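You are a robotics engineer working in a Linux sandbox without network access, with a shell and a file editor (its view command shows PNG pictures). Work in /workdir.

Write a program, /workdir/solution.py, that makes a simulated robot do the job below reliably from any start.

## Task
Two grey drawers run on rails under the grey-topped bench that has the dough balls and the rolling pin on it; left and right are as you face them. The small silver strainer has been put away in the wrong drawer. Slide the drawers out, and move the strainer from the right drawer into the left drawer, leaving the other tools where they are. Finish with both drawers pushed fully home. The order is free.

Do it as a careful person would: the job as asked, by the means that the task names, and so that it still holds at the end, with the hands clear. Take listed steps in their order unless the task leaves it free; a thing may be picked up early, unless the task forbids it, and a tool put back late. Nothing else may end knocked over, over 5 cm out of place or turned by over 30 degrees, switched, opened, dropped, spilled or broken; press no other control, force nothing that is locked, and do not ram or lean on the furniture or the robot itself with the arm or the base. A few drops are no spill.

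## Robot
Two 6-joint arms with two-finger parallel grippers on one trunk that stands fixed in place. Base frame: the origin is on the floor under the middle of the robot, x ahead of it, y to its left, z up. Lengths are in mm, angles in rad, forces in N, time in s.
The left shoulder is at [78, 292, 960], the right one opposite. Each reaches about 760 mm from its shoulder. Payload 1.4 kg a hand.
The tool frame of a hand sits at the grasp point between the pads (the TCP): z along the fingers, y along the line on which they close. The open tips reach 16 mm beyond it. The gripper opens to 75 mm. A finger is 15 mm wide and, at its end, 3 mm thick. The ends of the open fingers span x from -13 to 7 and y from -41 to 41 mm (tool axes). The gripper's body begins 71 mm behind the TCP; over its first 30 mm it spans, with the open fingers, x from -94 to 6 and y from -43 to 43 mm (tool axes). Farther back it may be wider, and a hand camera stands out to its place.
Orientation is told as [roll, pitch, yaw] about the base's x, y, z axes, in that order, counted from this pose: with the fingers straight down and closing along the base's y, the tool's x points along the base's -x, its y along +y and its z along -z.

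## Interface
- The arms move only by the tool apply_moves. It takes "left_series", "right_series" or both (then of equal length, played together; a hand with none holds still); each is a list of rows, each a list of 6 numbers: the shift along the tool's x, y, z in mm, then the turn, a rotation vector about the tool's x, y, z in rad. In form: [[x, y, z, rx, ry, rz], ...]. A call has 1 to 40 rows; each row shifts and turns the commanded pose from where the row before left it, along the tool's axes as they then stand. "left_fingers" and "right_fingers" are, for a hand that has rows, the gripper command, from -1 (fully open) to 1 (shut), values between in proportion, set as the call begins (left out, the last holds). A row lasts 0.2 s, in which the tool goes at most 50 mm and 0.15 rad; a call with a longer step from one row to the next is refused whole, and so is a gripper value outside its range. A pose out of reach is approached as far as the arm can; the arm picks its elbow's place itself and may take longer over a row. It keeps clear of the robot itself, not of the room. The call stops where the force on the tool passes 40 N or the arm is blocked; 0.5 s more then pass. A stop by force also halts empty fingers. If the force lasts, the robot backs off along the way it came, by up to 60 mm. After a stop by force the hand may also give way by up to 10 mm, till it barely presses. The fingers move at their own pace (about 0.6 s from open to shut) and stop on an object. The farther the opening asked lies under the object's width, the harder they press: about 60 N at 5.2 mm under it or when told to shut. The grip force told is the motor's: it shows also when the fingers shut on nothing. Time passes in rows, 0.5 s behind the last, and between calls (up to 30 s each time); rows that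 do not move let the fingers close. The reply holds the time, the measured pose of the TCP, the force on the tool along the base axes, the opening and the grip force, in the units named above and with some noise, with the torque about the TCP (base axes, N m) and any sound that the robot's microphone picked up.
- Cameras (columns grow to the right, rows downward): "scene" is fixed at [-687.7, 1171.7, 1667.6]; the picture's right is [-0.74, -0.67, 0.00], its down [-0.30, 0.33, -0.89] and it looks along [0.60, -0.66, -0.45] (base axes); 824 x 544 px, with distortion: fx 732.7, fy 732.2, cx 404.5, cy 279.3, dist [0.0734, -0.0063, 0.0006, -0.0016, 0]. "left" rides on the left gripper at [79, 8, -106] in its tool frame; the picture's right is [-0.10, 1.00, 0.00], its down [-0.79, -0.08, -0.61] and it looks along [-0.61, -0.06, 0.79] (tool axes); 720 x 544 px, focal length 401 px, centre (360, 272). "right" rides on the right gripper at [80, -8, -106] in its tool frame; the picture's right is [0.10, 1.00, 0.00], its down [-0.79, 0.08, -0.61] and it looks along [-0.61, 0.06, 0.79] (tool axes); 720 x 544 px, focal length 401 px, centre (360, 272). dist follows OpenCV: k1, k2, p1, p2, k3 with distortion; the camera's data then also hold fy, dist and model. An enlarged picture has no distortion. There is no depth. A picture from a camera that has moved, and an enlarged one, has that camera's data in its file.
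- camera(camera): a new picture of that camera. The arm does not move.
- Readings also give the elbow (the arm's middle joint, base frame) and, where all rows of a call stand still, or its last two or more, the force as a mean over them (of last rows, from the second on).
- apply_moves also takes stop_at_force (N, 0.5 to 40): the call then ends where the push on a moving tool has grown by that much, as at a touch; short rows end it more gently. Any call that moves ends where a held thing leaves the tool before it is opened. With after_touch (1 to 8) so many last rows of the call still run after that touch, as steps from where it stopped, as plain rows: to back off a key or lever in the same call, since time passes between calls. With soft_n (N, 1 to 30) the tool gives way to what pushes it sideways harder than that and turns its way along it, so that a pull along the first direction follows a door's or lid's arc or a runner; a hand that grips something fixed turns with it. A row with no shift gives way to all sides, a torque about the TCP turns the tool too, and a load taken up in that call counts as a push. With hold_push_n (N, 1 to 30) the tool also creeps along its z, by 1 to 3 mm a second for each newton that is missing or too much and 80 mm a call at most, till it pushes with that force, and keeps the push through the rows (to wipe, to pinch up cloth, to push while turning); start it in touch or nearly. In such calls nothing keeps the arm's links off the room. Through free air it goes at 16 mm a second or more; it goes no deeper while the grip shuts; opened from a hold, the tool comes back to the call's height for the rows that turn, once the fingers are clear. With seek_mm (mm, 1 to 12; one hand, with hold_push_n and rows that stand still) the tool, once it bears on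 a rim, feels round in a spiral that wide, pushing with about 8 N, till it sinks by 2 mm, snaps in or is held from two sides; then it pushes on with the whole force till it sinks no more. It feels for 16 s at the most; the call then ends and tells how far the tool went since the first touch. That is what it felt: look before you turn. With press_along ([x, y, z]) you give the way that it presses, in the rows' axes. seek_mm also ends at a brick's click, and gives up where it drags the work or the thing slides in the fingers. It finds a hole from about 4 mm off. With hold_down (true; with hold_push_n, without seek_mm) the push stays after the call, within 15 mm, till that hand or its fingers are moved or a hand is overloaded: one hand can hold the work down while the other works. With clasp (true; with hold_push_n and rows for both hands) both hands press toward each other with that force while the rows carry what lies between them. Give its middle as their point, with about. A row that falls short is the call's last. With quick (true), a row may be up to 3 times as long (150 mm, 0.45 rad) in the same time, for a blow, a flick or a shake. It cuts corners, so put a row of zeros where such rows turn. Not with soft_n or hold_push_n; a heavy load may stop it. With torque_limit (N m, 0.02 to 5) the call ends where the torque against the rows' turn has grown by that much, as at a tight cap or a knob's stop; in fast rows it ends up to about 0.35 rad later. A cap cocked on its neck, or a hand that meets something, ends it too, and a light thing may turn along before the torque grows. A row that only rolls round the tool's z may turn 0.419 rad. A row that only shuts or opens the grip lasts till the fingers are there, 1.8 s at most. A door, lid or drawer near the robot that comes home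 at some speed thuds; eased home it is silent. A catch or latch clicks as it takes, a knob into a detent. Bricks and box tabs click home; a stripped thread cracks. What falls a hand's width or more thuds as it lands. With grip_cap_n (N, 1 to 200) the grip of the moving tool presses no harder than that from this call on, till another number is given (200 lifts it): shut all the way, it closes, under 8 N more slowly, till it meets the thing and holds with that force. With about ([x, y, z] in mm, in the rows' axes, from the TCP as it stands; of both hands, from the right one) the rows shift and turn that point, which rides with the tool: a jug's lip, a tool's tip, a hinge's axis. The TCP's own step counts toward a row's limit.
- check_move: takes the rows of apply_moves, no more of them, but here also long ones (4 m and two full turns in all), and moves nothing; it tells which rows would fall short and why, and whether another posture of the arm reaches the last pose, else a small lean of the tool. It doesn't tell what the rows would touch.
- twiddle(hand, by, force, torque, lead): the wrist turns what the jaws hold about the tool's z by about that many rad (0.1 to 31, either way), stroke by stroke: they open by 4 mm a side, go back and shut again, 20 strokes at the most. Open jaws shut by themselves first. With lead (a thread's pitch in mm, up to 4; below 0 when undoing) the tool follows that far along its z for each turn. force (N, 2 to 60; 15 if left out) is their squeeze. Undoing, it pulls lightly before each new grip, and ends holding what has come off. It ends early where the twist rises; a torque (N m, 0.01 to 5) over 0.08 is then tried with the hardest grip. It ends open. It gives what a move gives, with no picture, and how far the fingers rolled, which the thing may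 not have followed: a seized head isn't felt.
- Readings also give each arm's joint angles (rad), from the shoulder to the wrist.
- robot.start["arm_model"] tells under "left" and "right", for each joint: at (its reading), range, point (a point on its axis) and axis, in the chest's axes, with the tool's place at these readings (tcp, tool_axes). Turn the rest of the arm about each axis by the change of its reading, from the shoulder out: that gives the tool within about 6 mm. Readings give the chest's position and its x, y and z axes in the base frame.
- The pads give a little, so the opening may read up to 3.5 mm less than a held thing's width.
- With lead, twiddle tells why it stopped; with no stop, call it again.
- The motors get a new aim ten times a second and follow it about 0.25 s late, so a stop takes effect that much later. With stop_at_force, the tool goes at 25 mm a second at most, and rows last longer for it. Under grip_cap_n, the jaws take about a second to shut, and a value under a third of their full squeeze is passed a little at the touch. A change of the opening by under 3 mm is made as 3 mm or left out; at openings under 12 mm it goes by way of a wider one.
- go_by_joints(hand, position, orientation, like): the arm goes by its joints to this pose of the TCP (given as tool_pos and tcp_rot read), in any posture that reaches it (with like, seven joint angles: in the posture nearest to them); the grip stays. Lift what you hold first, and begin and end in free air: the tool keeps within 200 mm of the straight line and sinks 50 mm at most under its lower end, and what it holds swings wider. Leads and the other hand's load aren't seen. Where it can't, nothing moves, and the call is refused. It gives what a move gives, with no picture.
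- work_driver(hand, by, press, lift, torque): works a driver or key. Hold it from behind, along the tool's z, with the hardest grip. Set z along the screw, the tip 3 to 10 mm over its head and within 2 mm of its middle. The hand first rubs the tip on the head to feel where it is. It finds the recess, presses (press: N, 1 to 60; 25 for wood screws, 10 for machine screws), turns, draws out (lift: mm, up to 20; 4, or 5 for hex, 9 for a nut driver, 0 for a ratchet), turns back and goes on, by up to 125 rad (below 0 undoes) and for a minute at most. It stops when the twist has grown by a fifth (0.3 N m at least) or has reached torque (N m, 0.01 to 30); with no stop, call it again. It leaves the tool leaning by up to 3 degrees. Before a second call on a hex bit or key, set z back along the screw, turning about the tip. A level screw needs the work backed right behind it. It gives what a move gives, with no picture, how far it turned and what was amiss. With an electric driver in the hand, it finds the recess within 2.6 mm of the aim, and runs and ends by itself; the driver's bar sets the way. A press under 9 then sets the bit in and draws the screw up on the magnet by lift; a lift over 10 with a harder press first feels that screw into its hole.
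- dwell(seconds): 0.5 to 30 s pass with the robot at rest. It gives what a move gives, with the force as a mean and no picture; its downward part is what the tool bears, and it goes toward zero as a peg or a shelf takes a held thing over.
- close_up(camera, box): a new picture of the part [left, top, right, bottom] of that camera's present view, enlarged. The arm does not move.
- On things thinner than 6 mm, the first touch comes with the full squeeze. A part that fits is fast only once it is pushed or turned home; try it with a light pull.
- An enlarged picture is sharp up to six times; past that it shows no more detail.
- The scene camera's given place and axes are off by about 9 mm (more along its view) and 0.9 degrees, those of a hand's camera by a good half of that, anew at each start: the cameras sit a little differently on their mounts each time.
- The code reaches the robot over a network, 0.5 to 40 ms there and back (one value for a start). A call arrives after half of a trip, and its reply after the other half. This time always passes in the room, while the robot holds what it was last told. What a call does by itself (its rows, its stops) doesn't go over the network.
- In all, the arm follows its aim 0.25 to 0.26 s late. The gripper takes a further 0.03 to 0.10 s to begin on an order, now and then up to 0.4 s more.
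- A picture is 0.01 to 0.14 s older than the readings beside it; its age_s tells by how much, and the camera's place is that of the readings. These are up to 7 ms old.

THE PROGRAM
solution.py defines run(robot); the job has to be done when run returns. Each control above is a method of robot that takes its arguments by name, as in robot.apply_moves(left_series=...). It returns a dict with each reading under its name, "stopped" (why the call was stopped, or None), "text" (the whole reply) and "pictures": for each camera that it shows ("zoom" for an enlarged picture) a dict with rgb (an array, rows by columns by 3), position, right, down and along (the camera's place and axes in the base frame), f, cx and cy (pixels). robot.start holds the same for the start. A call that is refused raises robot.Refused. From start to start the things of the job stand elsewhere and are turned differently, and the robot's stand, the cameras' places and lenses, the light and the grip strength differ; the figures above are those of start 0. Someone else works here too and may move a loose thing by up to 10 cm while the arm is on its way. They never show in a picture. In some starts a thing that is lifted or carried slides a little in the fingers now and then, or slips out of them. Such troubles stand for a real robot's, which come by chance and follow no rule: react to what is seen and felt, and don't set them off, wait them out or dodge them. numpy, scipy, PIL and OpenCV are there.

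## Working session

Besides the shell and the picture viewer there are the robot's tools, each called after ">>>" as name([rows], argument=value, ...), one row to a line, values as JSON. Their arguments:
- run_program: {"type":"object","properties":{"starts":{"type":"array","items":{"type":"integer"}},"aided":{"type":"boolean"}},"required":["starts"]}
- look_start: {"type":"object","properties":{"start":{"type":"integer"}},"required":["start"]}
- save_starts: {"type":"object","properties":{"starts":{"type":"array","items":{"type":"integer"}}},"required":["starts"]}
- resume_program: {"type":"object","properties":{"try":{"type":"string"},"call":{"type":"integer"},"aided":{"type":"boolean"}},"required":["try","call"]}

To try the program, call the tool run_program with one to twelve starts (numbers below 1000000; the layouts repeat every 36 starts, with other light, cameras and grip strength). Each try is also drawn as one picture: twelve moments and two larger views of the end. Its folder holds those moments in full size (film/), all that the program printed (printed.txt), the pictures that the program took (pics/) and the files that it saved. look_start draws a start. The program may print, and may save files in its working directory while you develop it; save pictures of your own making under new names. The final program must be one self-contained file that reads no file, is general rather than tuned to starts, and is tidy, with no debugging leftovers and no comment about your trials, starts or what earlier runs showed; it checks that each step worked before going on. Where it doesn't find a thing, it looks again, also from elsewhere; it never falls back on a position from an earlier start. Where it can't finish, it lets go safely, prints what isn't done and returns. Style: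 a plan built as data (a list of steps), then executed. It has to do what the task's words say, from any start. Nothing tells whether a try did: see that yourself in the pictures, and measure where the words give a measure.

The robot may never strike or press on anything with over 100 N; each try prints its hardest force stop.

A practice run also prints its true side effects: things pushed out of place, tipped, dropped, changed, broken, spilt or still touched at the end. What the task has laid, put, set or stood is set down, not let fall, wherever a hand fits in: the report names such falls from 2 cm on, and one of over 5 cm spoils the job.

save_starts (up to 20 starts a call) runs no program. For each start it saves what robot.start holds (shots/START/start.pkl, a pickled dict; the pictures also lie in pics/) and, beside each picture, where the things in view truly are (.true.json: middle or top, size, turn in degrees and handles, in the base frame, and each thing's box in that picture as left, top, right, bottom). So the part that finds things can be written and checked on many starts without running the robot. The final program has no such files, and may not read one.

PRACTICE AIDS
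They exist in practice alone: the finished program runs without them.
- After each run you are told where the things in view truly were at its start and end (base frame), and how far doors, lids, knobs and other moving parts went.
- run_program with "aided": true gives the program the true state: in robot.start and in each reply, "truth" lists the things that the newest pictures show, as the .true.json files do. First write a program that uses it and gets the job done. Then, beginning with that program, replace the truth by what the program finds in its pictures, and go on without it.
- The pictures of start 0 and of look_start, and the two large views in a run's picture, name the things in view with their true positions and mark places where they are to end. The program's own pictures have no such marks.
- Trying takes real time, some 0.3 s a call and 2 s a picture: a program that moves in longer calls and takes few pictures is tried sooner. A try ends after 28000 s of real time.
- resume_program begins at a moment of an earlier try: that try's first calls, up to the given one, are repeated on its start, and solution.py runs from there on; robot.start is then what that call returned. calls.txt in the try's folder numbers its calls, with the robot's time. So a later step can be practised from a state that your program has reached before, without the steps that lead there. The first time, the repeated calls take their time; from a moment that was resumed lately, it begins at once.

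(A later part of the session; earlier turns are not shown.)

```bash
cd /workdir && ls runs | tail -8; ls runs/009_start36 | head -60; cut -c1-230 runs/009_start36/log.txt
```

```text
008_start6
008_start8
009_start36
009_start37
009_start38
009_start43
009_start50
009_start54
calls.txt
film
film.png
log.txt
pics
plan022.pkl
printed.txt
solution.py
w001.pkl
w002.pkl
w003.pkl
w004.pkl
w005.pkl
w006.pkl
w007.pkl
w008.pkl
w009.pkl
w010.pkl
w011.pkl
w012.pkl
w013.pkl
w014.pkl
w015.pkl
w016.pkl
w017.pkl
w018.pkl
w019.pkl
w020.pkl
w021.pkl
w022.pkl
w023.pkl
w024.pkl
w025.pkl
w026.pkl
w027.pkl
w028.pkl
w029.pkl
w030.pkl
w031.pkl
w032.pkl
w033.pkl
w034.pkl
w035.pkl
w036.pkl
  l 2.7 7 [329.1 249.5 980.3] lag [-0.9 -0.5  0.3] [-0.   0.2  0.1] F [ 1.2 -1.8  1. ] op 75.0 0.1
  l 4.0 4 [329.1 249.8 980.3] lag [-0.9 -0.2  0.3] [0.1 0.2 0.2] F [ 2.2 -1.4  1.5] op 75.0 0.1
  l 5.7 4 [329.1 249.7 980.3] lag [-0.9 -0.3  0.3] [0.1 0.2 0.2] F [-0.6 -0.8  0.5] op 0.0 45.5
MOUNT [6.4 0.4 1.8]
  r 9.1 9 [ 329.7 -250.2  979.6] lag [-0.3 -0.2 -0.4] [0.1 0.4 0.2] F [ 5.3 -0.8  2.1] op 75.0 0.0
  r 10.4 4 [ 329.6 -250.3  979.5] lag [-0.4 -0.3 -0.5] [0.1 0.5 0.2] F [ 3.6 -1.2  2.5] op 75.0 0.1
  r 12.2 4 [ 330.2 -250.3  979.5] lag [ 0.2 -0.3 -0.5] [-0.   0.3  0.2] F [2.3 0.2 1.3] op 0.0 45.8
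MOUNT [-4.1  3.4  3.7]
  l 13.1 1 [329.2 249.8 980.3] lag [-0.8 -0.2  0.3] [0.1 0.2 0.2] F [-0.6 -0.5  0.1] op 0.0 46.3
FIND 5 {'left': 130, 'right': 77, 'rest': 157} 0.90
  r 14.4 1 [ 330.1 -250.3  979.4] lag [ 0.1 -0.3 -0.6] [-0.   0.3  0.2] F [3.2 0.6 1.4] op 0.0 46.2
FIND 6 {'left': 69, 'right': 114, 'rest': 141} 0.87
BENCH [572.4  48.7   0. ] [ 0.   0.  -0.2]
  l 17.2 8 [-304.7  378.  1029.8] lag [-0.7 -2.  -0.2] [ 0.  -0.1  0.1] F [-4.3 -3.6 -3.9] op 0.0 45.8
  r 19.4 8 [-300.  -477.7 1030. ] lag [0.4 2.3 0. ] [ 0.1 -0.6 -0.1] F [-5.7  3.2 -3.8] op 0.0 46.1
STROKE right 320.0 ('right', array([90., 35.,  0.]), 70.0) 1.1s
  r 25.1 19 [ -36.4 -183.5  800.8] lag [-2.  -3.5  2.7] [ 0.4  0.4 -0.7] F [-6.1 -4.   2.6] op 0.0 45.5
  r 27.5 4 [ -35.8 -184.1  801.2] lag [-1.4 -4.1  3.1] [ 0.3  0.2 -0.8] F [-0.3 -0.3 -0.1] op 30.0 0.0
LOOK 7 right good {'left': 9, 'right': 57, 'rest': 23} 0.77 corr [-0.8 -0.5 -0.2] [-0.5  0.9 -0.3] off [ 0.8 -0.2 -0.1] slides [ 0.  -0.5] [0.0, 0.0] [844.0, -133.0, 720.0] 3.0 0 [696.0, 743.0]
  r 28.9 4 [ -23.2 -180.4  780.9] lag [-3.6 -0.4  3.3] [-0.1  0.1 -0.2] F [-4.8 -0.8  2. ] op 30.0 0.2
  r 29.7 1 [ -20.2 -180.1  777.8] lag [-3.4 -0.3  2.8] [-0.1  0.1 -0.2] F [-5.  -3.1  2.4] op 30.0 0.0
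  settle miss 0.6 sag [ 2.9  0.3 -2.6]
  r 31.2 5 [   0.4 -179.6  750.2] lag [-2.9  0.1  3.8] [-0.3  0.1 -0.2] F [-4.  -2.2  0.9] op 30.0 0.0
  settle miss 1.3 sag [ 2.9  0.3 -2.6]
  r 32.7 4 [   1.6 -178.6  749.9] lag [-1.7  1.1  3.5] [-0.4 -0.2  0.3] F [-3.6 -1.1  2.2] op 11.9 60.2
  r 33.8 3 [  -2.3 -175.6  750.3] lag [19.9  4.   3.9] [ 0.9 -3.6  1.5] F [13.3  3.5 -0.2] op 11.9 60.2
  r 35.9 8 [ -14.2 -175.6  750.1] lag [22.   4.   3.7] [ 1.  -3.8  1.7] F [12.   3.  -1.9] op 11.8 59.9
  r 38.0 8 [ -27.2 -175.6  749.9] lag [23.   4.   3.5] [ 1.  -3.8  1.7] F [13.2  1.8 -2.2] op 11.8 59.6
  r 40.1 8 [ -41.2 -175.6  749.9] lag [23.   4.   3.5] [ 1.  -3.8  1.7] F [11.3  1.5 -0.7] op 11.8 60.6
  r 42.2 8 [ -54.6 -175.8  749.7] lag [23.6  3.8  3.3] [ 1.  -3.7  1.7] F [ 9.9  1.4 -2.3] op 11.8 59.7
  r 44.4 8 [ -68.5 -175.8  749.8] lag [23.7  3.8  3.4] [ 1.  -3.5  1.5] F [11.7  0.6 -1.9] op 11.8 60.2
  r 45.5 3 [ -67.1 -178.   749.3] lag [4.4 1.7 2.9] [ 0.1 -1.   1. ] F [-5.3 -4.1  1.1] op 11.9 60.4
  r 47.2 4 [ -66.9 -177.8  749.7] lag [4.6 1.9 3.3] [ 0. -1.  1.] F [ 0.4 -0.2  0.3] op 23.9 0.0
  r 49.5 9 [ -96.7 -177.5  791.5] lag [ 2.6  0.6 -4.2] [-0.   0.2  0.3] F [ 2.8  0.7 -2.5] op 23.9 0.0
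LOOK 8 right good {'left': 0, 'right': 55, 'rest': 29} 0.71 corr [-0.6 -4.2  0.1] [0.1 0.  0.1] off [ 1.4  3.9 -0.3] slides [ 0.  68.5] [0.0, 68.0] [776.0, -134.0, 720.0] 4.0 3 [694.0, 745.0]
STROKE right 320.0 ('right', array([90., 10.,  0.]), 320.0) 0.8s
  r 52.6 7 [ -77.1 -178.4  812.4] lag [1.9 1.5 4.3] [ 0.2 -0.6  0.1] F [-2.8 -0.6  1.2] op 23.9 0.1
  r 54.2 4 [ -77.  -178.4  812.5] lag [2.  1.5 4.4] [ 0.1 -0.7  0.1] F [-2.8 -2.2  1.1] op 29.9 0.0
LOOK 9 right good {'left': 0, 'right': 48, 'rest': 16} 0.74 corr [-2.9  2.1  1.6] [ 0.1 -0.2 -0.1] off [ 4.3  1.7 -1.9] slides [ 0.  71.1] [0.0, 68.0] [776.0, -134.0, 720.0] 4.0 3 [694.0, 745.0]
  r 55.6 4 [ -75.3 -177.4  788.4] lag [1.9 2.6 4.9] [ 0.2 -0.6  0.1] F [-3.7 -1.   1.1] op 29.9 0.0
  r 56.4 1 [ -75.5 -178.9  785.9] lag [3.2 3.2 6.3] [ 0.3 -0.9  0. ] F [1.6 2.8 0.9] op 29.9 0.0
  r 57.1 1 [ -77.  -180.2  783.3] lag [3.  2.8 5.7] [ 0.2 -0.6 -0. ] F [-0.7  0.5  1.7] op 29.9 0.1
  settle miss 0.3 sag [-2.8 -3.  -5.8]
  r 58.6 5 [ -74.9 -182.5  746.2] lag [-1.   0.5  3. ] [-0.2 -0.  -0. ] F [-5.6 -1.9  1.5] op 29.9 0.0
  r 59.3 1 [ -68.1 -178.7  750.4] lag [2.8 2.3 5. ] [ 0.2 -0.9 -0. ] F [-6.  -2.3  2.1] op 29.9 0.1
  r 60.0 1 [ -68.4 -178.8  750. ] lag [4.9 3.2 5.7] [ 0.2 -0.9 -0. ] F [0.7 0.3 1.3] op 29.9 0.1
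  r 60.7 1 [ -72.6 -181.1  745.5] lag [2.9 1.9 1.9] [-0.1 -0.3 -0. ] F [2.  1.9 0.3] op 29.9 0.1
  settle miss 4.0 sag [-4.4 -2.9 -5.5]
  r 62.2 4 [ -69.4 -180.9  745.9] lag [6.1 2.1 2.3] [-0.2 -1.   0.7] F [2.  1.2 0.1] op 11.0 60.0
  r 66.9 21 [-249.2 -178.9  745.5] lag [36.2  3.9  1.9] [ 0.3 -6.5  1.2] F [10.9 -1.7 -0.7] op 11.0 60.4
  r 68.2 4 [-281.3 -179.1  745.4] lag [34.2  3.7  1.8] [-0.  -6.4  1.1] F [10.5 -1.8  0.5] op 11.0 60.1
  r 70.3 8 [-296.  -179.4  745.7] lag [33.5  3.4  2.1] [-0.3 -6.3  1. ] F [10.8  0.1 -0.8] op 11.0 60.2
  r 72.4 8 [-310.3 -179.4  745.9] lag [33.2  3.5  2.3] [-0.4 -6.4  1.1] F [10.7  0.3 -1.6] op 11.0 59.5
  r 74.5 8 [-325.  -179.4  745.8] lag [32.5  3.4  2.2] [-0.4 -6.4  1.1] F [11.5 -1.2  0.9] op 11.0 60.2
  r 75.9 4 [-322.  -180.6  745.2] lag [6.  2.3 1.6] [-0.  -1.6  0.8] F [-4.3 -1.5  2.7] op 11.0 59.7
  r 77.8 4 [-321.8 -180.3  745.6] lag [6.2 2.6 2. ] [-0.1 -1.8  0.9] F [-0.2 -0.5  0.1] op 24.0 0.1
  r 80.1 9 [-336.  -183.7  793.9] lag [ 2.4 -0.3 -5. ] [-0.1  0.5  0. ] F [ 1.9  0.3 -1.8] op 24.0 0.1
LOOK 10 right BAD {'left': 0, 'right': 49, 'rest': 0} 0.86 corr [0. 0. 0.] [-0.  0.  0.] off [ 4.3  1.7 -1.9] slides [  0. 320.] [0.0, 320.0] [524.0, -134.0, 720.0] 4.0 3 [694.0, 745.0]
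STROKE right 320.0 None 0.1s
STROKE left 320.0 ('left', array([-90.,  35.,   0.]), 60.0) 0.9s
  r 85.6 18 [-301.8 -480.4 1030.3] lag [ 2.9  1.3 -1.6] [-0.3 -0.   0.6] F [-4.7  2.9 -4.8] op 24.0 0.1
  l 90.6 21 [-37.7 184.4 799.1] lag [-3.2  4.5  1. ] [0.  0.1 0.8] F [-6.8  2.3  1.8] op 0.0 45.8
  l 92.1 4 [-35.6 184.1 800.1] lag [-1.1  4.1  2. ] [ 0.  -0.1  0.8] F [-4.   1.4  1.2] op 30.0 0.0
LOOK 11 left good {'left': 55, 'right': 0, 'rest': 16} 0.62 corr [ 2.5  1.8 -5.2] [ 0.1 -1.8 -0.6] off [-2.5 -1.   5.5] slides [ -5.4 320. ] [0.0, 320.0] [524.0, -134.0, 720.0] 4.0 3 [694.0, 745.0]
  l 93.3 3 [-16.2 182.1 779.3] lag [-1.6  2.1  1.6] [-0.3  0.2  0.2] F [-5.5  3.3  3.7] op 30.0 0.1
  l 94.0 1 [-15.1 179.6 778.7] lag [-1.7  1.2  2.2] [-0.2  0.1  0.2] F [-4.   0.8  2.3] op 30.0 0.0
  settle miss 1.2 sag [ 1.3 -1.7 -1.3]
  l 95.5 5 [  4.  177.4 750.2] lag [-2.7 -1.   2.4] [-0.   0.3  0.2] F [-3.2  0.8  2.5] op 30.0 0.1
  l 96.2 1 [  4.9 179.3 749.3] lag [-3.  -1.2  2.4] [0.1 0.3 0.2] F [-3.3  0.1  1.4] op 30.0 0.0
  settle miss 1.0 sag [ 2.4  0.4 -2.2]
  l 97.8 4 [  6.8 178.9 750.8] lag [-1.1 -1.6  3.9] [-0.1  0.1  0.3] F [-2.  -0.8  2.8] op 11.8 60.2
  l 99.9 8 [  6.  178.2 751.2] lag [12.1 -2.3  4.3] [-0.8 -2.3  0.3] F [ 7.7 -2.   0.6] op 11.8 59.9
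  l 102.0 8 [ -1.5 175.8 751.7] lag [18.6 -4.7  4.8] [-1.3 -3.9 -0.2] F [10.6 -2.3 -0.7] op 11.8 59.8
  l 104.1 8 [-14.4 175.7 751.7] lag [19.7 -4.9  4.8] [-1.6 -3.9 -0.5] F [10.7 -1.9 -0.8] op 11.8 60.0
  l 106.2 8 [-28.2 175.5 751.4] lag [19.9 -5.   4.5] [-1.7 -3.9 -0.6] F [11.3 -1.3 -1.1] op 11.8 59.5
  l 108.3 8 [-42.1 175.4 751.3] lag [20.  -5.2  4.4] [-1.8 -3.9 -0.7] F [10.1 -1.2 -1.7] op 11.8 60.2
  l 110.4 8 [-56.4 175.2 751.1] lag [19.7 -5.3  4.2] [-2.  -3.6 -0.7] F [10.4 -0.9 -3.3] op 11.8 59.9
  l 111.5 3 [-61.7 175.2 751.2] lag [19.7 -5.4  4.3] [-2.  -3.6 -0.8] F [ 9.1 -2.1 -3. ] op 11.8 60.2
  l 112.6 3 [-60.7 177.3 750.3] lag [ 4.  -3.2  3.4] [-1.2 -1.5 -0. ] F [-5.4  0.8  2.9] op 11.8 59.7
  l 114.1 4 [-62.2 178.2 748.9] lag [ 2.5 -2.3  2. ] [-0.8 -0.4 -0.2] F [-1.8 -0.4  1.2] op 23.8 0.1
  l 116.5 9 [-91.1 180.3 793.2] lag [ 3.5  0.9 -2.3] [-0.   0.3 -0.2] F [ 3.7 -0.2 -4. ] op 23.8 0.0
LOOK 12 left good {'left': 53, 'right': 0, 'rest': 42} 0.68 corr [-5.7  1.3  2.6] [-0.1 -0.1  0.2] off [ 3.1 -2.3  3. ] slides [ 68.1 320. ] [66.7, 320.0] [524.0, -134.0, 720.0] 4.0 3 [694.0, 745.0]
STROKE left 320.0 ('left', array([-90.,  10.,   0.]), 320.0) 0.7s
  l 119.4 7 [-77.9 179.5 811.3] lag [ 0.7 -0.5  3.3] [ 0.1 -0.8 -0.3] F [-6.9  1.5  0.3] op 23.8 0.1
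  l 121.0 4 [-77.6 179.6 811.2] lag [ 1.  -0.4  3.2] [ 0.1 -0.6 -0.2] F [-4.3  1.3 -0.1] op 29.8 0.0
LOOK 13 left good {'left': 43, 'right': 0, 'rest': 23} 0.76 corr [0.2 0.2 1.3] [-0.7  3.7 -0.1] off [ 2.9 -2.5  1.6] slides [ 65.1 320. ] [66.7, 320.0] [524.0, -134.0, 720.0] 4.0 3 [694.0, 745.0]
  l 122.4 4 [-71.6 180.1 786.2] lag [-0.4  0.1  2.7] [0.3 0.2 0. ] F [-8.4  1.5  0.5] op 29.8 0.0
  l 123.1 1 [-71.3 180.2 785.2] lag [-0.4  0.2  3.8] [0.4 0.  0. ] F [-4.7  1.   1.6] op 29.8 0.0
  l 123.8 1 [-71.6 180.3 783.8] lag [-0.8  0.5  3.8] [0.5 0.1 0. ] F [-3.6  0.2  1.7] op 29.8 0.1
  settle miss 0.6 sag [ 0.4 -0.2 -3.5]
  l 125.3 5 [-65.5 181.3 748.9] lag [-0.8  1.5  3.4] [0.5 0.2 0.1] F [-5.2  1.5  1.6] op 29.8 0.1
  settle miss 1.4 sag [ 0.4 -0.2 -3.5]
  l 126.8 4 [-63.4 180.7 749.5] lag [1.3 0.9 4. ] [ 0.3 -0.4  0.4] F [-3.  -0.4  2.4] op 11.8 60.3
  l 131.8 22 [-247.7  175.1  749.8] lag [32.8 -4.8  4.3] [-1.3 -6.4  0.1] F [10.9  3.  -5. ] op 11.8 59.3
  l 133.1 4 [-281.6  174.9  750. ] lag [30.5 -5.   4.5] [-1.1 -6.   0.1] F [ 9.2  1.3 -4.4] op 11.8 59.9
  l 135.2 8 [-297.6  174.5  749.7] lag [28.5 -5.4  4.2] [-1.1 -5.6  0.1] F [ 9.4  0.7 -6.1] op 11.8 59.7
  l 137.3 8 [-312.5  174.2  749.9] lag [27.6 -5.8  4.4] [-1.1 -5.4  0.1] F [11.7  1.6 -6.6] op 11.8 59.7
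  l 139.4 8 [-318.8  174.1  749.9] lag [35.3 -5.8  4.4] [-1.1 -5.3  0.1] F [ 9.9  1.2 -6.3] op 11.8 60.3
  l 140.9 5 [-318.9  174.1  749.9] lag [43.7 -5.8  4.4] [-1.1 -5.3  0.1] F [10.4  1.  -6.4] op 11.8 60.6
  l 142.6 6 [-314.7  177.7  748.9] lag [ 7.2 -2.2  3.4] [-1.   1.9  0.4] F [-8.3 -2.9 10.2] op 11.8 59.9
  l 144.1 4 [-308.8  181.5  747.2] lag [13.1  1.6  1.7] [-0.2  0.9 -0.1] F [-2.8 -0.5  2.1] op 23.8 0.2
  l 146.4 9 [-303.2  185.1  801.5] lag [14.8  3.4 -1.4] [ 0.4  0.5 -0. ] F [-0.4 -1.1 -2.2] op 23.8 0.0
LOOK 14 left BAD {'left': 50, 'right': 0, 'rest': 6} 0.69 corr [0. 0. 0.] [ 0. -0. -0.] off [ 2.9 -2.5  1.6] slides [314.7 320. ] [316.3, 320.0] [524.0, -134.0, 720.0] 4.0 3 [694.0, 745.0]
STROKE left 320.0 None 0.1s
  l 151.8 20 [-207.9  181.5  953.4] lag [17.1  1.4  1.3] [ 0.  -0.4 -0.4] F [ 0.   1.3 -0.3] op 23.8 0.0
  l 153.6 4 [-207.5  182.1  954.2] lag [17.5  2.   2.1] [-0.  -0.3 -0.3] F [-4.8 -0.2 -1.8] op 75.0 0.0
LOOK 15 left good {'left': 9, 'right': 0, 'rest': 163} 0.93 corr [ 3.3 -2.5  1.3] [-1.4  0.8 -0. ] off [-0.4 -0.   0.4] slides [314.7 320. ] [316.3, 320.0] [524.0, -134.0, 720.0] 4.0 3 [694.0, 745.0]
  l 155.8 7 [-201.3  250.6  928.3] lag [18.1  0.7  0.1] [0.4 0.7 0.1] F [ 5.4 -0.6  0.7] op 75.0 0.0
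LOOK 16 left good {'left': 95, 'right': 23, 'rest': 84} 0.87 corr [-1.   0.4  0.2] [0.  0.5 0. ] off [ 0.6 -0.5  0.1] slides [313.2 320. ] [316.3, 320.0] [524.0, -134.0, 720.0] 4.0 3 [694.0, 745.0]
  l 158.1 7 [-138.4  183.2  926.5] lag [15.   3.1  2.9] [-0.2 -0.   0.2] F [-7.   2.6 -1.2] op 75.0 0.1
LOOK 17 left good {'left': 0, 'right': 0, 'rest': 158} 0.91 corr [-0.9 -0.3  1. ] [ 0.6 -0.1 -0.3] off [ 1.5 -0.1 -0.9] slides [313.2 320. ] [316.3, 320.0] [524.0, -134.0, 720.0] 4.0 3 [694.0, 745.0]
  l 161.0 10 [-209.2  121.9  953.8] lag [19.7  4.8 -0.9] [0.5 0.6 0.1] F [ 5.5 -1.   1.9] op 75.0 0.1
LOOK 18 left good {'left': 85, 'right': 0, 'rest': 123} 0.89 corr [ 5.3  1.7 -0.6] [-1.1 -0.1  0. ] off [-3.9 -1.8 -0.3] slides [318.4 320. ] [316.3, 320.0] [524.0, -134.0, 720.0] 4.0 3 [694.0, 745.0]
  l 165.9 17 [-283.2  381.4 1031.8] lag [16.9 -0.5  1.5] [-0.1 -0.4  0.2] F [-4.  -3.  -3.6] op 75.0 0.1
  r 169.4 14 [-250.9 -181.8  957.5] lag [ 3.5 -1.8 -0.4] [-0.  -0.4  0.2] F [-3.7 -4.  -1.4] op 24.0 0.1
  r 171.5 4 [-250.7 -182.2  957.5] lag [ 3.7 -2.2 -0.4] [-0.1 -0.5  0.1] F [-0.3  0.2  0.4] op 74.9 0.0
LOOK 19 right good {'left': 2, 'right': 39, 'rest': 123} 0.90 corr [ 2.4  1.6 -2.1] [-0.5 -0.2  0.2] off [1.9 0.2 0.2] slides [318.4 321.9] [316.3, 320.0] [524.0, -134.0, 720.0] 4.0 3 [694.0, 745.0]
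  r 174.4 10 [-231.5 -119.5  954.1] lag [ 2.6 -2.4 -0.6] [-0.2 -0.5 -0. ] F [-0.9 -2.2 -1. ] op 74.9 0.1
LOOK 20 right good {'left': 0, 'right': 84, 'rest': 77} 0.74 corr [ 1.5 -1.9 -0.9] [-0.2 -0.4 -0.2] off [0.5 2.1 1.1] slides [318.4 321.6] [316.3, 320.0] [524.0, -134.0, 720.0] 4.0 3 [694.0, 745.0]
  r 177.7 12 [-159.7 -193.5  925.3] lag [-0.3  2.2  1.2] [ 0.2 -0.  -0.3] F [-6.3 -3.  -1.5] op 74.9 0.1
LOOK 21 right good {'left': 0, 'right': 0, 'rest': 106} 0.85 corr [-1.6  2.3  1.6] [-0.4  0.5  0.1] off [ 2.1 -0.2 -0.5] slides [318.4 321.6] [316.3, 320.0] [524.0, -134.0, 720.0] 4.0 3 [694.0, 745.0]
  r 179.8 6 [-221.4 -248.6  925.2] lag [ 3.3  1.2 -3.1] [-0.6  0.3 -0.1] F [5.3 2.8 1.6] op 74.9 0.0
LOOK 22 right good {'left': 23, 'right': 92, 'rest': 55} 0.92 corr [ 1.9  2.3 -1.8] [0.1 0.1 0.1] off [ 0.2 -2.5  1.3] slides [318.4 318.5] [316.3, 320.0] [524.0, -134.0, 720.0] 4.0 3 [694.0, 745.0]
STRAINER [19, 20, 21, 22] [  -3.2 -182.4  731.2] 3 [13.9 -0.2 55.6] [ 1.5 -0.2] 0.70 2.1s
TRANSFER 2.74 left width 3 [-25.  -21.6   3.2] z [ 4.3 -4.3 -8. ] out [-40.   0. 112.] to [273.   48.  730.2] 0 in [  0.   0. 112.] 3.3s
  r 190.6 16 [-297.9 -475.3 1027.2] lag [ 2.7  2.2 -1.5] [-0.1 -0.4 -0.2] F [-3.   3.  -3.5] op 74.9 0.0
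  l 196.4 25 [ -47.  -200.1  848.3] lag [20.3  5.   8. ] [-0.3 -0.3  0.6] F [-8.9  8.7  1.2] op 75.0 0.0
  l 197.7 4 [ -46.6 -200.9  848.1] lag [20.7  4.2  7.8] [-0.3 -0.3  0.5] F [-4.3  5.8 -0.5] op 75.0 0.1
LOOK 23 left good {'left': 0, 'right': 0, 'rest': 82} 0.83 corr [-9.2  6.2 -5.6] [ 5.1 -1.5 -2.7] off [ 5.3 -8.   5.3] slides [318.4 318.5] [316.3, 320.0] [524.0, -134.0, 720.0] 4.0 3 [694.0, 745.0]
  l 199.6 4 [ -56.1 -195.1  842.6] lag [20.4  3.8  7.9] [-0.4 -0.4  0.5] F [-0.2  0.   1.2] op 27.5 0.0
  l 202.7 13 [ -13.2 -208.2  756.4] lag [14.1 -3.1 13.1] [ 0.2 -0.   0. ] F [-7.4  4.5  3.5] op 27.4 0.0
  l 203.4 1 [ -13.1 -208.2  756.6] lag [14.2 -3.1 13.3] [ 0.1 -0.1  0. ] F [-5.8  3.3  3.3] op 27.4 0.1
  l 204.4 2 [ -23.4 -199.1  723.4] lag [15.2  3.6 -9.3] [1.  0.8 0. ] F [ 11.6 -12.   -4.2] op 27.5 0.2
  l 205.5 3 [ -25.1 -201.2  735. ] lag [ 16.6   6.3 -13.6] [ 1.1  0.9 -0.2] F [-2.6  1.6 -1.3] op 27.5 0.1
  l 206.2 1 [ -26.  -202.2  739.8] lag [ 17.3   8.5 -15.5] [ 1.2  1.1 -0. ] F [-3.3  5.4 -1.3] op 27.5 0.0
  settle miss 4.8 sag [-16.   -5.5  12. ]
LOOK 24 left BAD {'left': 0, 'right': 0, 'rest': 0} 0.00 corr [0. 0. 0.] [-0. -0. -0.] off [ 5.3 -8.   5.3] slides [318.4 318.5] [316.3, 320.0] [524.0, -132.0, 720.0] 3.0 3 [694.0, 745.0]
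  l 207.1 1 [ -25.9 -202.4  740.2] lag [ 17.4   8.3 -15.1] [ 1.1  1.1 -0. ] F [-0.3  1.3 -1.7] op 27.5 0.1
  l 207.8 1 [ -25.1 -207.7  750.2] lag [18.2  5.3 -7.6] [ 0.5  0.6 -0.1] F [-0.6  2.1 -0.7] op 27.5 0.1
  l 208.5 1 [ -24.  -208.3  751.8] lag [19.3  2.6 -0.5] [ 0.3  0.3 -0.1] F [ 7.1 -7.  -1.9] op 27.5 0.0
  l 209.2 1 [ -25.7 -204.8  741.1] lag [17.6  3.6 -4.4] [ 0.7  0.7 -0.1] F [-3.   4.7  1.1] op 27.5 0.1
  settle miss 2.7 sag [-16.   -3.3   2.2]
  l 210.1 2 [ -23.2 -207.7  738.7] lag [20.1  0.7  8.2] [0.1 0.  0. ] F [-6.9  6.7  3. ] op 27.5 0.1
  l 211.0 2 [ -21.4 -208.2  736.1] lag [21.9 -1.8 13.9] [-0.6 -0.5  0.1] F [ 1.2 -0.7  2.1] op 27.5 0.0
  l 211.7 1 [ -22.6 -205.6  728.2] lag [20.7 -1.6 12.3] [-0.4 -0.4  0.2] F [ 0.6 -0.7  2. ] op 27.5 0.0
  l 212.4 1 [ -22.6 -205.6  728.1] lag [20.7 -1.9 12.1] [-0.4 -0.4  0.2] F [ 0.1 -0.8  1.8] op 27.5 0.0
  settle miss 4.7 sag [-16.    1.5 -12.3]
LOOK 25 left BAD {'left': 0, 'right': 0, 'rest': 0} 0.00 corr [0. 0. 0.] [ 0.  0. -0.] off [ 5.3 -8.   5.3] slides [318.4 318.5] [316.3, 320.0] [525.0, -131.0, 720.0] -3.0 3 [694.0, 745.0]
  l 214.7 4 [ -19.9 -205.9  726.5] lag [23.4 -2.2 10.5] [-0.8 -1.5  0.3] F [-4.1  4.5  2. ] op 5.8 29.9
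LOOK 26 left BAD {'left': 0, 'right': 0, 'rest': 0} 0.00 corr [0. 0. 0.] [-0. -0.  0.] off [ 5.3 -8.   5.3] slides [318.4 318.5] [316.3, 320.0] [528.0, -132.0, 722.0] -12.0 8 [690.0, 754.0]
  l 219.0 18 [ -66.4 -196.4  811.5] lag [ 16.9   7.3 -16.5] [ 1.2  1.1 -0. ] F [-2.8  5.4 -1.3] op 5.8 30.2
LOOK 27 left BAD {'left': 0, 'right': 0, 'rest': 37} 0.59 corr [0. 0. 0.] [-0. -0.  0.] off [ 5.3 -8.   5.3] slides [318.4 318.5] [316.3, 320.0] [483.0, -121.0, 808.0] -12.0 8 [772.0, 844.0]
  l 225.4 29 [-69.5 209.5 822.1] lag [17.   1.6 -5.1] [-0.1  0.5  0.5] F [ 4.8 -0.3 -1.7] op 5.8 30.2
  l 226.1 1 [-69.7 209.5 822. ] lag [16.8  1.6 -5.2] [-0.1  0.6  0.5] F [ 2.5 -0.4 -2.8] op 5.8 29.9
  l 227.1 2 [-73.3 208.  832.8] lag [13.2  2.7 -8.3] [0.1 1.3 0.2] F [-1.5  1.2 -3.4] op 5.8 30.3
  l 227.8 1 [-70.8 207.3 838.1] lag [13.4  3.3 -8.3] [0.  1.2 0.3] F [-3.  -0.7 -1.5] op 5.8 29.7
  l 228.6 1 [-69.  206.8 839.7] lag [15.   3.5 -7.8] [-0.   1.   0.2] F [-1.   0.1 -2.8] op 5.8 30.1
  settle miss 1.6 sag [-13.5  -3.1   8.1]
LOOK 28 left good {'left': 0, 'right': 0, 'rest': 180} 0.69 corr [ 5.7 -2.4  3.2] [-0.1 -0.3 -1.3] off [-0.4 -5.6  2.1] slides [318.4 318.5] [316.3, 320.0] [480.0, 280.0, 840.0] -15.0 11 [801.0, 878.0]
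  l 231.7 12 [-65.1 205.8 784.9] lag [18.9  2.5  4.4] [-0.2  0.1  0.3] F [ 0.  -0.2  2.4] op 5.8 30.4
  l 232.4 1 [-65.1 206.  784.9] lag [18.9  2.7  4.4] [-0.2  0.1  0.3] F [-0.2  0.5  1.9] op 5.8 30.0
  l 233.3 2 [-67.  206.6 775.6] lag [19.5  3.   5.1] [-0.2 -0.1  0.3] F [0.9 0.1 3.7] op 5.8 30.2
  l 234.0 1 [-67.3 206.1 772.8] lag [19.2  2.6  4.9] [-0.2  0.   0.3] F [ 0.9 -0.6  1.9] op 5.8 30.1
  l 234.7 1 [-67.7 206.1 771.5] lag [18.8  2.4  3.9] [-0.1  0.2  0.3] F [-0.1  0.1  1.6] op 5.8 30.0
  settle miss 3.0 sag [-16.   -2.7  -4.8]
  l 236.4 6 [-68.9 206.4 726.1] lag [17.6  2.7  3.5] [-0.2  0.   0.2] F [-2.7 -0.3  4.5] op 5.8 30.1
  l 237.1 1 [-68.9 206.1 726.3] lag [17.6  2.4  2.6] [-0.2  0.   0.2] F [-1.3  0.5  2.6] op 5.8 30.7
  l 237.8 1 [-68.7 207.  726.3] lag [17.8  3.1  1.7] [-0.1  0.1  0.3] F [-0.5 -0.5  4.9] op 5.8 30.1
  l 238.5 1 [-68.8 206.1 726.6] lag [17.7  2.6  1.2] [-0.2  0.   0.2] F [-1.3 -1.2  0.6] op 5.6 29.6
  settle miss 1.9 sag [-16.   -2.9  -2. ]
LOOK 29 left BAD {'left': 0, 'right': 0, 'rest': 3} 0.30 corr [0. 0. 0.] [0. 0. 0.] off [-0.4 -5.6  2.1] slides [318.4 318.5] [316.3, 320.0] [476.0, 281.0, 724.0] -16.0 9 [688.0, 760.0]
  l 240.2 4 [-68.6 205.8 726.6] lag [17.9  2.3  1.2] [-0.1  0.   0.3] F [-0.6  0.3  0.6] op 15.6 0.1
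LOOK 30 left BAD {'left': 0, 'right': 0, 'rest': 6} 0.55 corr [0. 0. 0.] [ 0.  0. -0.] off [-0.4 -5.6  2.1] slides [318.4 318.5] [316.3, 320.0] [473.0, 280.0, 721.0] -15.0 3 [693.0, 748.0]
  l 244.2 17 [-71.3 205.6 830.3] lag [15.2  2.1 -7.1] [-0.1  0.8  0.2] F [ 0.5 -0.2 -3.2] op 15.6 0.1
  l 247.8 13 [-211.8  182.1  949.5] lag [16.9  2.  -2.6] [ 0.1  0.3 -0.1] F [-4.3  2.6 -3.6] op 15.6 0.0
  l 249.5 4 [-211.2  181.5  952.1] lag [17.5  1.4  0. ] [-0.1  0.2  0.1] F [-0.6  0.5 -1.4] op 74.8 0.0
LOOK 31 left good {'left': 5, 'right': 0, 'rest': 180} 0.99 corr [-1.1 -5.2  2.2] [-4.7 -4.5 -1. ] off [ 0.7 -0.4 -0.1] slides [318.4 318.5] [316.3, 320.0] [474.0, 275.0, 720.0] -6.0 3 [694.0, 745.0]
  l 252.0 8 [-208.6  252.6  956.5] lag [17.6  1.1  1.1] [ 0.2 -0.4  0.1] F [ 0.7 -0.7 -0.3] op 74.8 0.1
LOOK 32 left good {'left': 95, 'right': 36, 'rest': 102} 0.85 corr [ 0.5  0.  -0. ] [-0.7  1.1  0.5] off [ 0.2 -0.4 -0.1] slides [313.1 319.6] [316.3, 320.0] [474.0, 275.0, 720.0] -6.0 3 [694.0, 745.0]
  l 254.2 7 [-116.6  184.1  920. ] lag [17.7  4.   2.8] [-0.  -0.3 -0.1] F [-5.   1.4 -0.6] op 74.8 0.1
LOOK 33 left good {'left': 0, 'right': 0, 'rest': 145} 0.90 corr [ 0.  -0.1  1.2] [ 0.2  0.3 -0.4] off [ 0.2 -0.3 -1.4] slides [313.1 319.6] [316.3, 320.0] [474.0, 275.0, 720.0] -6.0 3 [694.0, 745.0]
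STRAINER [31, 32, 33] [-52.5 221.2 730.4] -5 [13.5 -0.1 55.7] [ 0.7 -0.1] 0.72 1.4s
STROKE left 0.0 ('left', array([-90.,  15.,   0.]), 107.64256921826365) 0.9s
  l 261.0 18 [-311.5  182.   807.5] lag [17.2  1.9  0.5] [-0.2  0.4  0.5] F [ 3.9 -1.6 -0.2] op 74.8 0.1
  l 263.9 4 [-309.9  181.1  807.8] lag [18.8  1.   0.8] [-0.2 -0.2  0.2] F [ 2.8 -1.6 -1.6] op 29.9 0.0
LOOK 34 left good {'left': 47, 'right': 6, 'rest': 21} 0.60 corr [0.2 1.9 0. ] [-0.9 -2.3 -0.5] off [-0.1 -2.1 -1.4] slides [313.4 319.6] [316.4, 320.0] [473.0, 275.0, 720.0] -6.0 3 [694.0, 745.0]
  l 265.4 4 [-306.2  182.3  783.8] lag [16.3  2.2  1. ] [-0.6  0.2 -0.1] F [-1.9  4.4  1.9] op 29.9 0.1
  l 266.3 2 [-317.9  180.1  781.7] lag [17.6  1.8 -0.3] [-0.2  0.6 -0.1] F [ 3.2 -0.7 -2.5] op 29.9 0.0
  l 267.0 1 [-319.6  179.3  783. ] lag [18.9  1.1  0.1] [-0.5  0.3 -0.1] F [ 2.8 -0.4 -0.7] op 29.9 0.1
  l 267.7 1 [-319.6  179.3  783. ] lag [18.9  0.5  0.2] [-0.5  0.3 -0.1] F [ 2.7  0.3 -1.9] op 29.9 0.1
  settle miss 3.0 sag [-16.   -1.2  -0. ]
  l 269.2 5 [-311.5  179.3  750.9] lag [17.9  0.6  1.9] [-0.4 -0.2  0. ] F [-1.5 -0.3  4.1] op 29.9 0.1
  l 269.9 1 [-311.3  179.   750. ] lag [18.1 -0.3  2.6] [-0.4 -0.2  0. ] F [-0.8 -0.8  3.6] op 29.9 0.0
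  l 270.6 1 [-311.1  180.1  748.6] lag [18.3  0.   1.9] [-0.3 -0.1  0. ] F [-1.1 -0.1  1.9] op 29.9 0.0
  l 271.4 1 [-311.6  180.6  748.4] lag [17.8  0.6  1.4] [-0.3 -0.   0. ] F [ 0.  -1.1  2.1] op 29.9 0.2
  settle miss 2.0 sag [-16.  -0.  -2.]
  l 272.9 4 [-311.8  180.4  748.2] lag [17.6  0.4  1.2] [-0.5 -0.   0.6] F [-0.2 -2.   1.2] op 11.4 59.7
  l 276.8 17 [-182.1  184.4  746.6] lag [-13.4   4.5  -0.4] [0.1 6.3 0.8] F [-12.1   0.7  10.3] op 11.3 59.9
  l 278.1 4 [-154.9  185.   746.3] lag [-17.3   5.1  -0.7] [0.4 7.  0.9] F [-11.7  -0.5   9.3] op 11.3 60.5
  l 280.2 8 [-141.9  185.1  746.4] lag [-18.3   5.3  -0.6] [0.5 7.3 0.9] F [-11.4   0.3   7.5] op 11.3 60.2
  l 282.3 8 [-128.8  185.5  746.2] lag [-19.2   5.7  -0.8] [0.6 7.6 0.9] F [-13.8   0.    9.3] op 11.3 60.2
  l 284.4 8 [-116.2  185.7  746.3] lag [-20.6   5.9  -0.7] [0.8 7.9 0.9] F [-12.4  -0.3   8.1] op 11.3 59.8
  l 286.3 7 [-103.6  185.9  746. ] lag [-21.2   6.1  -1. ] [0.8 8.1 0.9] F [-12.    0.1   6.9] op 11.3 60.1
  l 287.4 3 [-103.5  185.5  747. ] lag [-2.9  5.6  0. ] [0.4 5.3 0.9] F [ 3.  -4.2  3.5] op 11.3 59.8
  l 288.9 4 [-97.4 184.5 747.5] lag [3.2 4.6 0.5] [0.5 3.8 0.4] F [-2.6 -1.1  2.3] op 24.5 1.8
  l 291.2 9 [-109.3  187.9  798. ] lag [15.7  3.3 -6.3] [ 0.   0.9 -0.2] F [-2.9  0.8 -1.3] op 24.2 0.0
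LOOK 35 left BAD {'left': 50, 'right': 0, 'rest': 4} 0.77 corr [0. 0. 0.] [-0. -0. -0.] off [-0.1 -2.1 -1.4] slides [103.5 319.6] [111.6, 320.0] [678.0, 275.0, 720.0] -6.0 3 [694.0, 745.0]
STROKE left 0.0 ('left', array([-90.,  45.,   0.]), 0.0) 0.4s
  l 294.3 9 [-122.7  183.1  796.6] lag [23.2  3.   5.2] [-0.3 -0.5  0. ] F [1.6 0.4 3.8] op 24.2 0.1
  l 295.6 4 [-122.7  183.1  796.6] lag [23.2  3.   5.2] [-0.3 -0.5  0. ] F [2.  0.6 1.7] op 30.4 0.1
LOOK 36 left good {'left': 42, 'right': 0, 'rest': 53} 0.64 corr [-3.1  0.6 -5.2] [ 0.6 -4.1 -1.8] off [ 3.1 -2.8  3.8] slides [112.9 319.6] [111.6, 320.0] [678.0, 275.0, 720.0] -6.0 3 [694.0, 745.0]
  l 296.9 3 [-120.6  184.7  775.8] lag [17.   4.6  2.1] [-0.6  0.4  0.1] F [-2.5  2.5  4.2] op 30.4 0.1
  l 297.8 2 [-131.4  179.7  773.3] lag [19.8  3.4  1.2] [-0.1  0.6 -0.2] F [ 1.9 -0.2  0. ] op 30.4 0.0
  l 298.5 1 [-134.3  180.3  771.9] lag [19.3  3.7 -0.5] [ 0.   0.7 -0.3] F [ 2.5  0.1 -2.6] op 30.4 0.0
  l 299.2 1 [-134.3  180.3  771.9] lag [19.3  4.  -2. ] [ 0.   0.7 -0.3] F [ 0.5  1.7 -1.1] op 30.4 0.1
  settle miss 3.8 sag [-16.   -3.7   0.2]
  l 300.8 5 [-112.   179.3  752.2] lag [16.9  3.   3.1] [-0.   0.3  0.1] F [-2.3  0.6  2.3] op 30.4 0.0
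  l 301.5 1 [-112.1  180.   749.3] lag [16.8  3.1  2.7] [-0.   0.3  0.1] F [-2.6  0.   2.5] op 30.4 0.0
  settle miss 0.8 sag [-16.   -3.1  -2.4]
  l 303.0 4 [-110.7  179.7  750.5] lag [18.2  2.8  3.9] [-0.3 -0.2  0.5] F [-2.8  0.3  2.8] op 11.9 60.2
  l 305.3 9 [-35.5 181.5 750.6] lag [9.5 4.7 4. ] [0.2 0.8 1.3] F [-12.    0.7   8. ] op 11.9 60.0
  l 307.4 8 [-21.9 181.6 750.4] lag [9.1 4.7 3.8] [0.3 1.1 1.4] F [-11.3   1.5   7.7] op 11.9 59.8
  l 309.5 8 [ -8.2 181.7 750.6] lag [8.8 4.9 4. ] [0.5 1.2 1.4] F [-12.5   0.8   7.2] op 11.9 60.0
  l 311.6 8 [  2.3 182.1 750.5] lag [5.3 5.3 3.9] [0.5 1.7 1.4] F [-15.1   0.6  10. ] op 11.9 60.0 EXTRA ['heard: thud']
  l 313.7 8 [  3.7 182.3 749.2] lag [-7.3  5.5  2.6] [1.3 5.  2. ] F [-24.7   1.8  16.4] op 11.8 60.0
TROUBLE in run_rows the left arm was stopped: stopped in row 8 (left hand): the force on the tool passed its limit at 40 N (the readings are from after the stop); the commanded pose is now the measured one
TROUBLE in command the left arm was stopped: stopped in row 8 (left hand): the force on the tool passed its limit at 40 N (the readings are from after the stop); the commanded pose is now the measured one
  l 318.1 4 [  2.8 181.4 749.7] lag [-0.1 -0.9 -0.2] [ 0.  -0.  -0.1] F [ 0.7 -0.6  0.6] op 23.8 0.1
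  l 320.4 9 [-30.7 178.8 792.9] lag [ 2.   0.6 -5.1] [-0.2  0.2 -0.2] F [ 4.3 -1.4 -1.4] op 23.8 0.0
END
```

```bash
cd /workdir && grep -n -E "^ *(1[2-4][0-9]) " runs/009_start36/calls.txt | cut -c1-260 | head -40; head -5 runs/009_start36/calls.txt | cut -c1-300; grep -rh "joints allow" runs/00[1-8]*/*.txt | sort | uniq -c | sort -rn | head -5 | cut -c1-400
```

```text
120:120 114.1 s apply_moves
121:121 114.2 s check_move
122:122 116.5 s apply_moves
123:123 116.5 s camera
124:124 117.5 s check_move
125:125 119.4 s apply_moves
126:126 121.0 s apply_moves
127:127 121.0 s camera
128:128 121.1 s check_move
129:129 122.4 s apply_moves
130:130 122.4 s check_move
131:131 123.1 s apply_moves
132:132 123.1 s check_move
133:133 123.8 s apply_moves
134:134 123.8 s check_move
135:135 125.3 s apply_moves
136:136 126.8 s apply_moves
137:137 126.9 s check_move
138:138 131.8 s apply_moves
139:139 131.8 s check_move
140:140 133.1 s apply_moves
141:141 133.1 s check_move
142:142 135.2 s apply_moves
143:143 135.2 s check_move
144:144 137.3 s apply_moves
145:145 137.3 s check_move
146:146 139.4 s apply_moves
147:147 139.4 s check_move
148:148 140.9 s apply_moves
149:149 140.9 s check_move
1 0.8 s go_by_joints
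2 0.8 s check_move
3 2.7 s apply_moves
4 4.0 s apply_moves
5 4.0 s camera
      1 right joints allow a turn about the tool's z of: [3.142, -1.047]
      1 right joints allow a turn about the tool's z of: [1.92, -2.269]
      1 left joints allow a turn about the tool's z of: [2.269, -1.92]
      1 left joints allow a turn about the tool's z of: [1.047, -3.142]
      1 clock: 9.7 | right_tool_pos: [354.4, -250.0, 939.5] | right_tcp_rot: [-0.005, -0.506, 0.0] | right_wrist_force: [-1.5, -0.2, 0.9] | right_torque: [-0.03, 0.08, -0.06] | right_opening: 75.1 | right_grip_force: 0.2 | right_joint angles: [0.199, -0.175, 0.0, 2.18, 0.639, 1.672, 0.176] | right_elbow: [35.0, -305.2, 1219.9] | right joints allow a turn about the tool's z of: [1.92, -2.269]
```

```bash
cd /workdir && cut -c1-200 runs/009_start43/log.txt | sed -n '12,60p'
```

```text
FIND 6 {'left': 88, 'right': 99, 'rest': 149} 0.81
BENCH [621.1  44.9  -0. ] [ 0.   0.  -0.3]
  l 17.9 8 [-355.9  382.1 1028.4] lag [-2.8 -1.2 -1.6] [-0.  -0.2 -0. ] F [-5.  -2.3 -5.1] op 0.0 37.9
  r 20.0 8 [-349.2 -473.7 1029.3] lag [-0.6  3.  -0.7] [ 0.4 -0.2  0. ] F [-3.1  4.1 -3.6] op 0.0 41.5
STROKE right 320.0 ('right', array([90., 30., 10.]), 320.0) 1.0s
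  r 25.6 19 [ -31.4 -193.9  803.4] lag [-1.9 -3.5  3.2] [-0.2  0.1 -0.6] F [ 1.4 -0.5  0.2] op 0.0 41.7
  r 27.1 4 [ -30.  -192.6  804. ] lag [-0.5 -2.2  3.8] [ 0.  -0.3 -0.6] F [-1.3 -0.2  0.7] op 30.0 0.1
LOOK 7 right good {'left': 19, 'right': 49, 'rest': 24} 0.75 corr [-2.6 -4.8  3.9] [-0.   0.1 -0. ] off [ 2.6  1.3 -8.7] slides [ 0.  -0.3] [0.0, 0.0] [890.0, -82.0, 720.0] 174.0 0 [696.0, 743.0]
  r 28.6 4 [ -18.5 -189.5  782.2] lag [-1.6 -3.5  3.4] [-0.2 -0.  -0.4] F [-8.5 -3.3  2.1] op 30.0 0.1
  r 29.3 1 [ -17.2 -186.2  779.8] lag [-1.5 -2.9  3.7] [-0.2 -0.  -0.1] F [-4.3 -2.6  0.7] op 30.0 0.1
  settle miss 1.0 sag [ 1.3  2.8 -2.7]
  r 30.8 5 [   0.3 -178.7  750.4] lag [-1.2 -1.5  4.1] [-0.1 -0.1 -0.1] F [-7.9 -4.1  2. ] op 30.0 0.0
  r 31.5 1 [   0.6 -179.2  750.2] lag [-0.9 -1.   5.1] [-0.1 -0.1 -0.1] F [-5.6 -2.   2.2] op 30.0 0.1
  settle miss 1.5 sag [ 1.2  1.8 -3.9]
  r 33.0 4 [   1.  -178.9  750.5] lag [-0.5 -0.7  5.4] [-0.1 -0.2 -0.1] F [-5.4 -2.3  1.2] op 11.7 53.9
  r 39.4 29 [-251.8 -184.6  750.7] lag [27.9 -6.5  5.6] [-1.7 -4.8 -0.4] F [16.4 -3.  -5.9] op 12.0 54.3
  r 40.5 3 [-281.6 -185.5  751.2] lag [26.5 -7.5  6.1] [-2.4 -4.8 -0.6] F [16.2 -3.5 -6.5] op 12.0 54.1
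  r 42.6 8 [-295.3 -186.1  751.5] lag [26.8 -8.   6.4] [-2.7 -5.  -0.8] F [17.2 -4.4 -7. ] op 12.0 54.6
  r 44.7 8 [-310.4 -186.7  751.8] lag [25.7 -8.6  6.7] [-3.1 -5.3 -0.9] F [15.8 -2.9 -4.5] op 12.0 54.1
  r 46.8 8 [-318.8 -187.1  752.6] lag [31.3 -9.1  7.5] [-3.1 -5.6 -0.9] F [ 25.7  -3.9 -12. ] op 12.0 53.9
TROUBLE in run_rows the right arm was stopped: stopped in row 5 (right hand): the force on the tool passed its limit at 48 N (the readings are from after the stop); the commanded pose is now the measu
TROUBLE in command the right arm was stopped: stopped in row 5 (right hand): the force on the tool passed its limit at 48 N (the readings are from after the stop); the commanded pose is now the measur
  r 50.5 4 [-315.8 -187.7  752.7] lag [ 0.2  0.  -0.1] [ 0.  -0.1 -0.1] F [-0.4 -0.5  1.1] op 24.0 0.1
  r 52.8 9 [-350.2 -192.4  800.2] lag [ 1.3  2.2 -0.2] [0.2 0.3 0.3] F [ 1.8  0.6 -2.2] op 24.0 0.1
END
```

```bash
cd /workdir && cp solution.py dev/keep_solution.py && cat > solution.py <<'EOF'
import numpy as np
from scipy.spatial.transform import Rotation as R
def run(robot):
    s=robot.start
    print(s['text'][:900])
    rot=R.from_euler('xyz',s['left_tcp_rot']).as_matrix()@np.diag([-1,1,-1.])
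    d=rot.T@np.array([-2.,0,0])
    for k in range(2):
        rows=[[*d,0,0,0]]*7
        print('CHECK',robot.check_move(left_series=rows)['text'])
        r=robot.apply_moves(left_series=rows)
        print('MOVE',[l for l in r['text'].split('\n') if not l.startswith(('right','chest'))], list(r.keys()))
EOF
```

```text
(no output)
```

>>> resume_program(try="009_start36", call=144, aided=true)

```text
start 36: the program ran to its end; ended at 141 s after 4 calls; force stops 0; side effects: shaping case drawer1 is still touched; picture: runs/010_start36/film.png
truly, at the start (base frame, mm): right shaping bench drawer middle [740.0, -130.0, 723.0], slid to 0.0 (shut 0.0, open 320.0); left shaping bench drawer middle [740.0, 230.0, 723.0], slid to 0.0 (shut 0.0, open 320.0)
truly, at the end (base frame, mm): right shaping bench drawer middle [420.0, -130.0, 723.0], slid to 320.0 (shut 0.0, open 320.0); left shaping bench drawer middle [423.0, 230.0, 723.0], slid to 317.0 (shut 0.0, open 320.0); tea strainer middle [524.0, -134.0, 720.0], turned 4.0 degrees; left shaping bench drawer inside top [505.0, 230.0, 696.0], turned -90.0 degrees; flour scoop middle [505.0, 130.0, 717.0], turned 179.0 degrees; whisk middle [505.0, 230.0, 723.0], turned 179.0 degrees; wooden spoon middle [502.0, -45.0, 704.0], turned -178.0 degrees; potato masher middle [502.0, -245.0, 726.0], turned -178.0 degrees
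truly, parts that move: right shaping bench drawer slides from 0 (shut) to 320 (open) mm: 0 at the start, 0 to 320 on the way, 320 at the end; left shaping bench drawer slides from 0 (shut) to 320 (open) mm: 0 at the start, 0 to 317 on the way, 317 at the end
clock: 137.3
left_tool_pos: [263.3, 221.6, 751.4]
left_tcp_rot: [0.257, -0.004, -1.714]
left_wrist_force: [11.9, 1.5, -5.2]
left_torque: [-0.24, 0.15, -0.07]
left_opening: 11.8
left_grip_force: 59.5
left_joint angles: [0.637, 0.227, 0.0, 2.759, -0.072, 1.688, -1.089]
left_elbow: [124.0, 253.1, 1217.2]
right_tool_pos: [273.6, -429.9, 1028.7]
right_tcp_rot: [-0.005, -0.004, 0.007]
right_wrist_force: [-1.5, 0.8, -1.1]
right_torque: [-0.01, -0.01, 0.01]
right_opening: 24.0
right_grip_force: 0.1
right_joint angles: [-0.464, 0.072, 0.0, 1.555, 1.508, 1.574, -0.469]
right_elbow: [95.1, -317.1, 1223.1]
left joints allow a turn about the tool's z of: [0.0, -0.698]
chest position: [0.0, 0.1, 959.9]
chest axes: [[1.0, 0.0, -0.0003], [0.0, 1.0, -0.0001], [0.0003, 0.0001, 1.0]]
CHECK every row is in reach
MOVE ['clock: 139.2', 'left_tool_pos: [256.3, 222.0, 751.6]', 'left_tcp_rot: [0.253, -0.005, -1.714]', 'left_wrist_force: [9.7, 0.3, -9.3]', 'left_torque: [0.13, -0.24, 0.05]', 'left_opening: 11.8', 'left_grip_force: 60.1', 'left_joint angles: [0.658, 0.213, 0.0, 2.779, -0.075, 1.691, -1.07]', 'left_elbow: [120.2, 253.8, 1218.0]', "left joints allow a turn about the tool's z of: [0.0, -0.524]"] ['stopped', 'text', 'clock', 'left_tool_pos', 'left_tcp_rot', 'left_wrist_force', 'left_torque', 'left_opening', 'left_grip_force', 'left_joint angles', 'left_elbow', 'right_tool_pos', 'right_tcp_rot', 'right_wrist_force', 'right_torque', 'right_opening', 'right_grip_force', 'right_joint angles', 'right_elbow', "left joints allow a turn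 about the tool's z of", 'chest position', 'chest axes', 'truth', 'pictures']
CHECK every row is in reach
MOVE ['clock: 141.1', 'left_tool_pos: [256.2, 222.0, 751.6]', 'left_tcp_rot: [0.253, -0.005, -1.714]', 'left_wrist_force: [10.4, 0.6, -8.8]', 'left_torque: [0.13, -0.23, 0.08]', 'left_opening: 11.8', 'left_grip_force: 59.4', 'left_joint angles: [0.658, 0.211, 0.0, 2.779, -0.073, 1.691, -1.07]', 'left_elbow: [120.2, 253.8, 1218.0]', "left joints allow a turn about the tool's z of: [0.0, -0.524]"] ['stopped', 'text', 'clock', 'left_tool_pos', 'left_tcp_rot', 'left_wrist_force', 'left_torque', 'left_opening', 'left_grip_force', 'left_joint angles', 'left_elbow', 'right_tool_pos', 'right_tcp_rot', 'right_wrist_force', 'right_torque', 'right_opening', 'right_grip_force', 'right_joint angles', 'right_elbow', "left joints allow a turn about the tool's z of", 'chest position', 'chest axes', 'truth', 'pictures']
```

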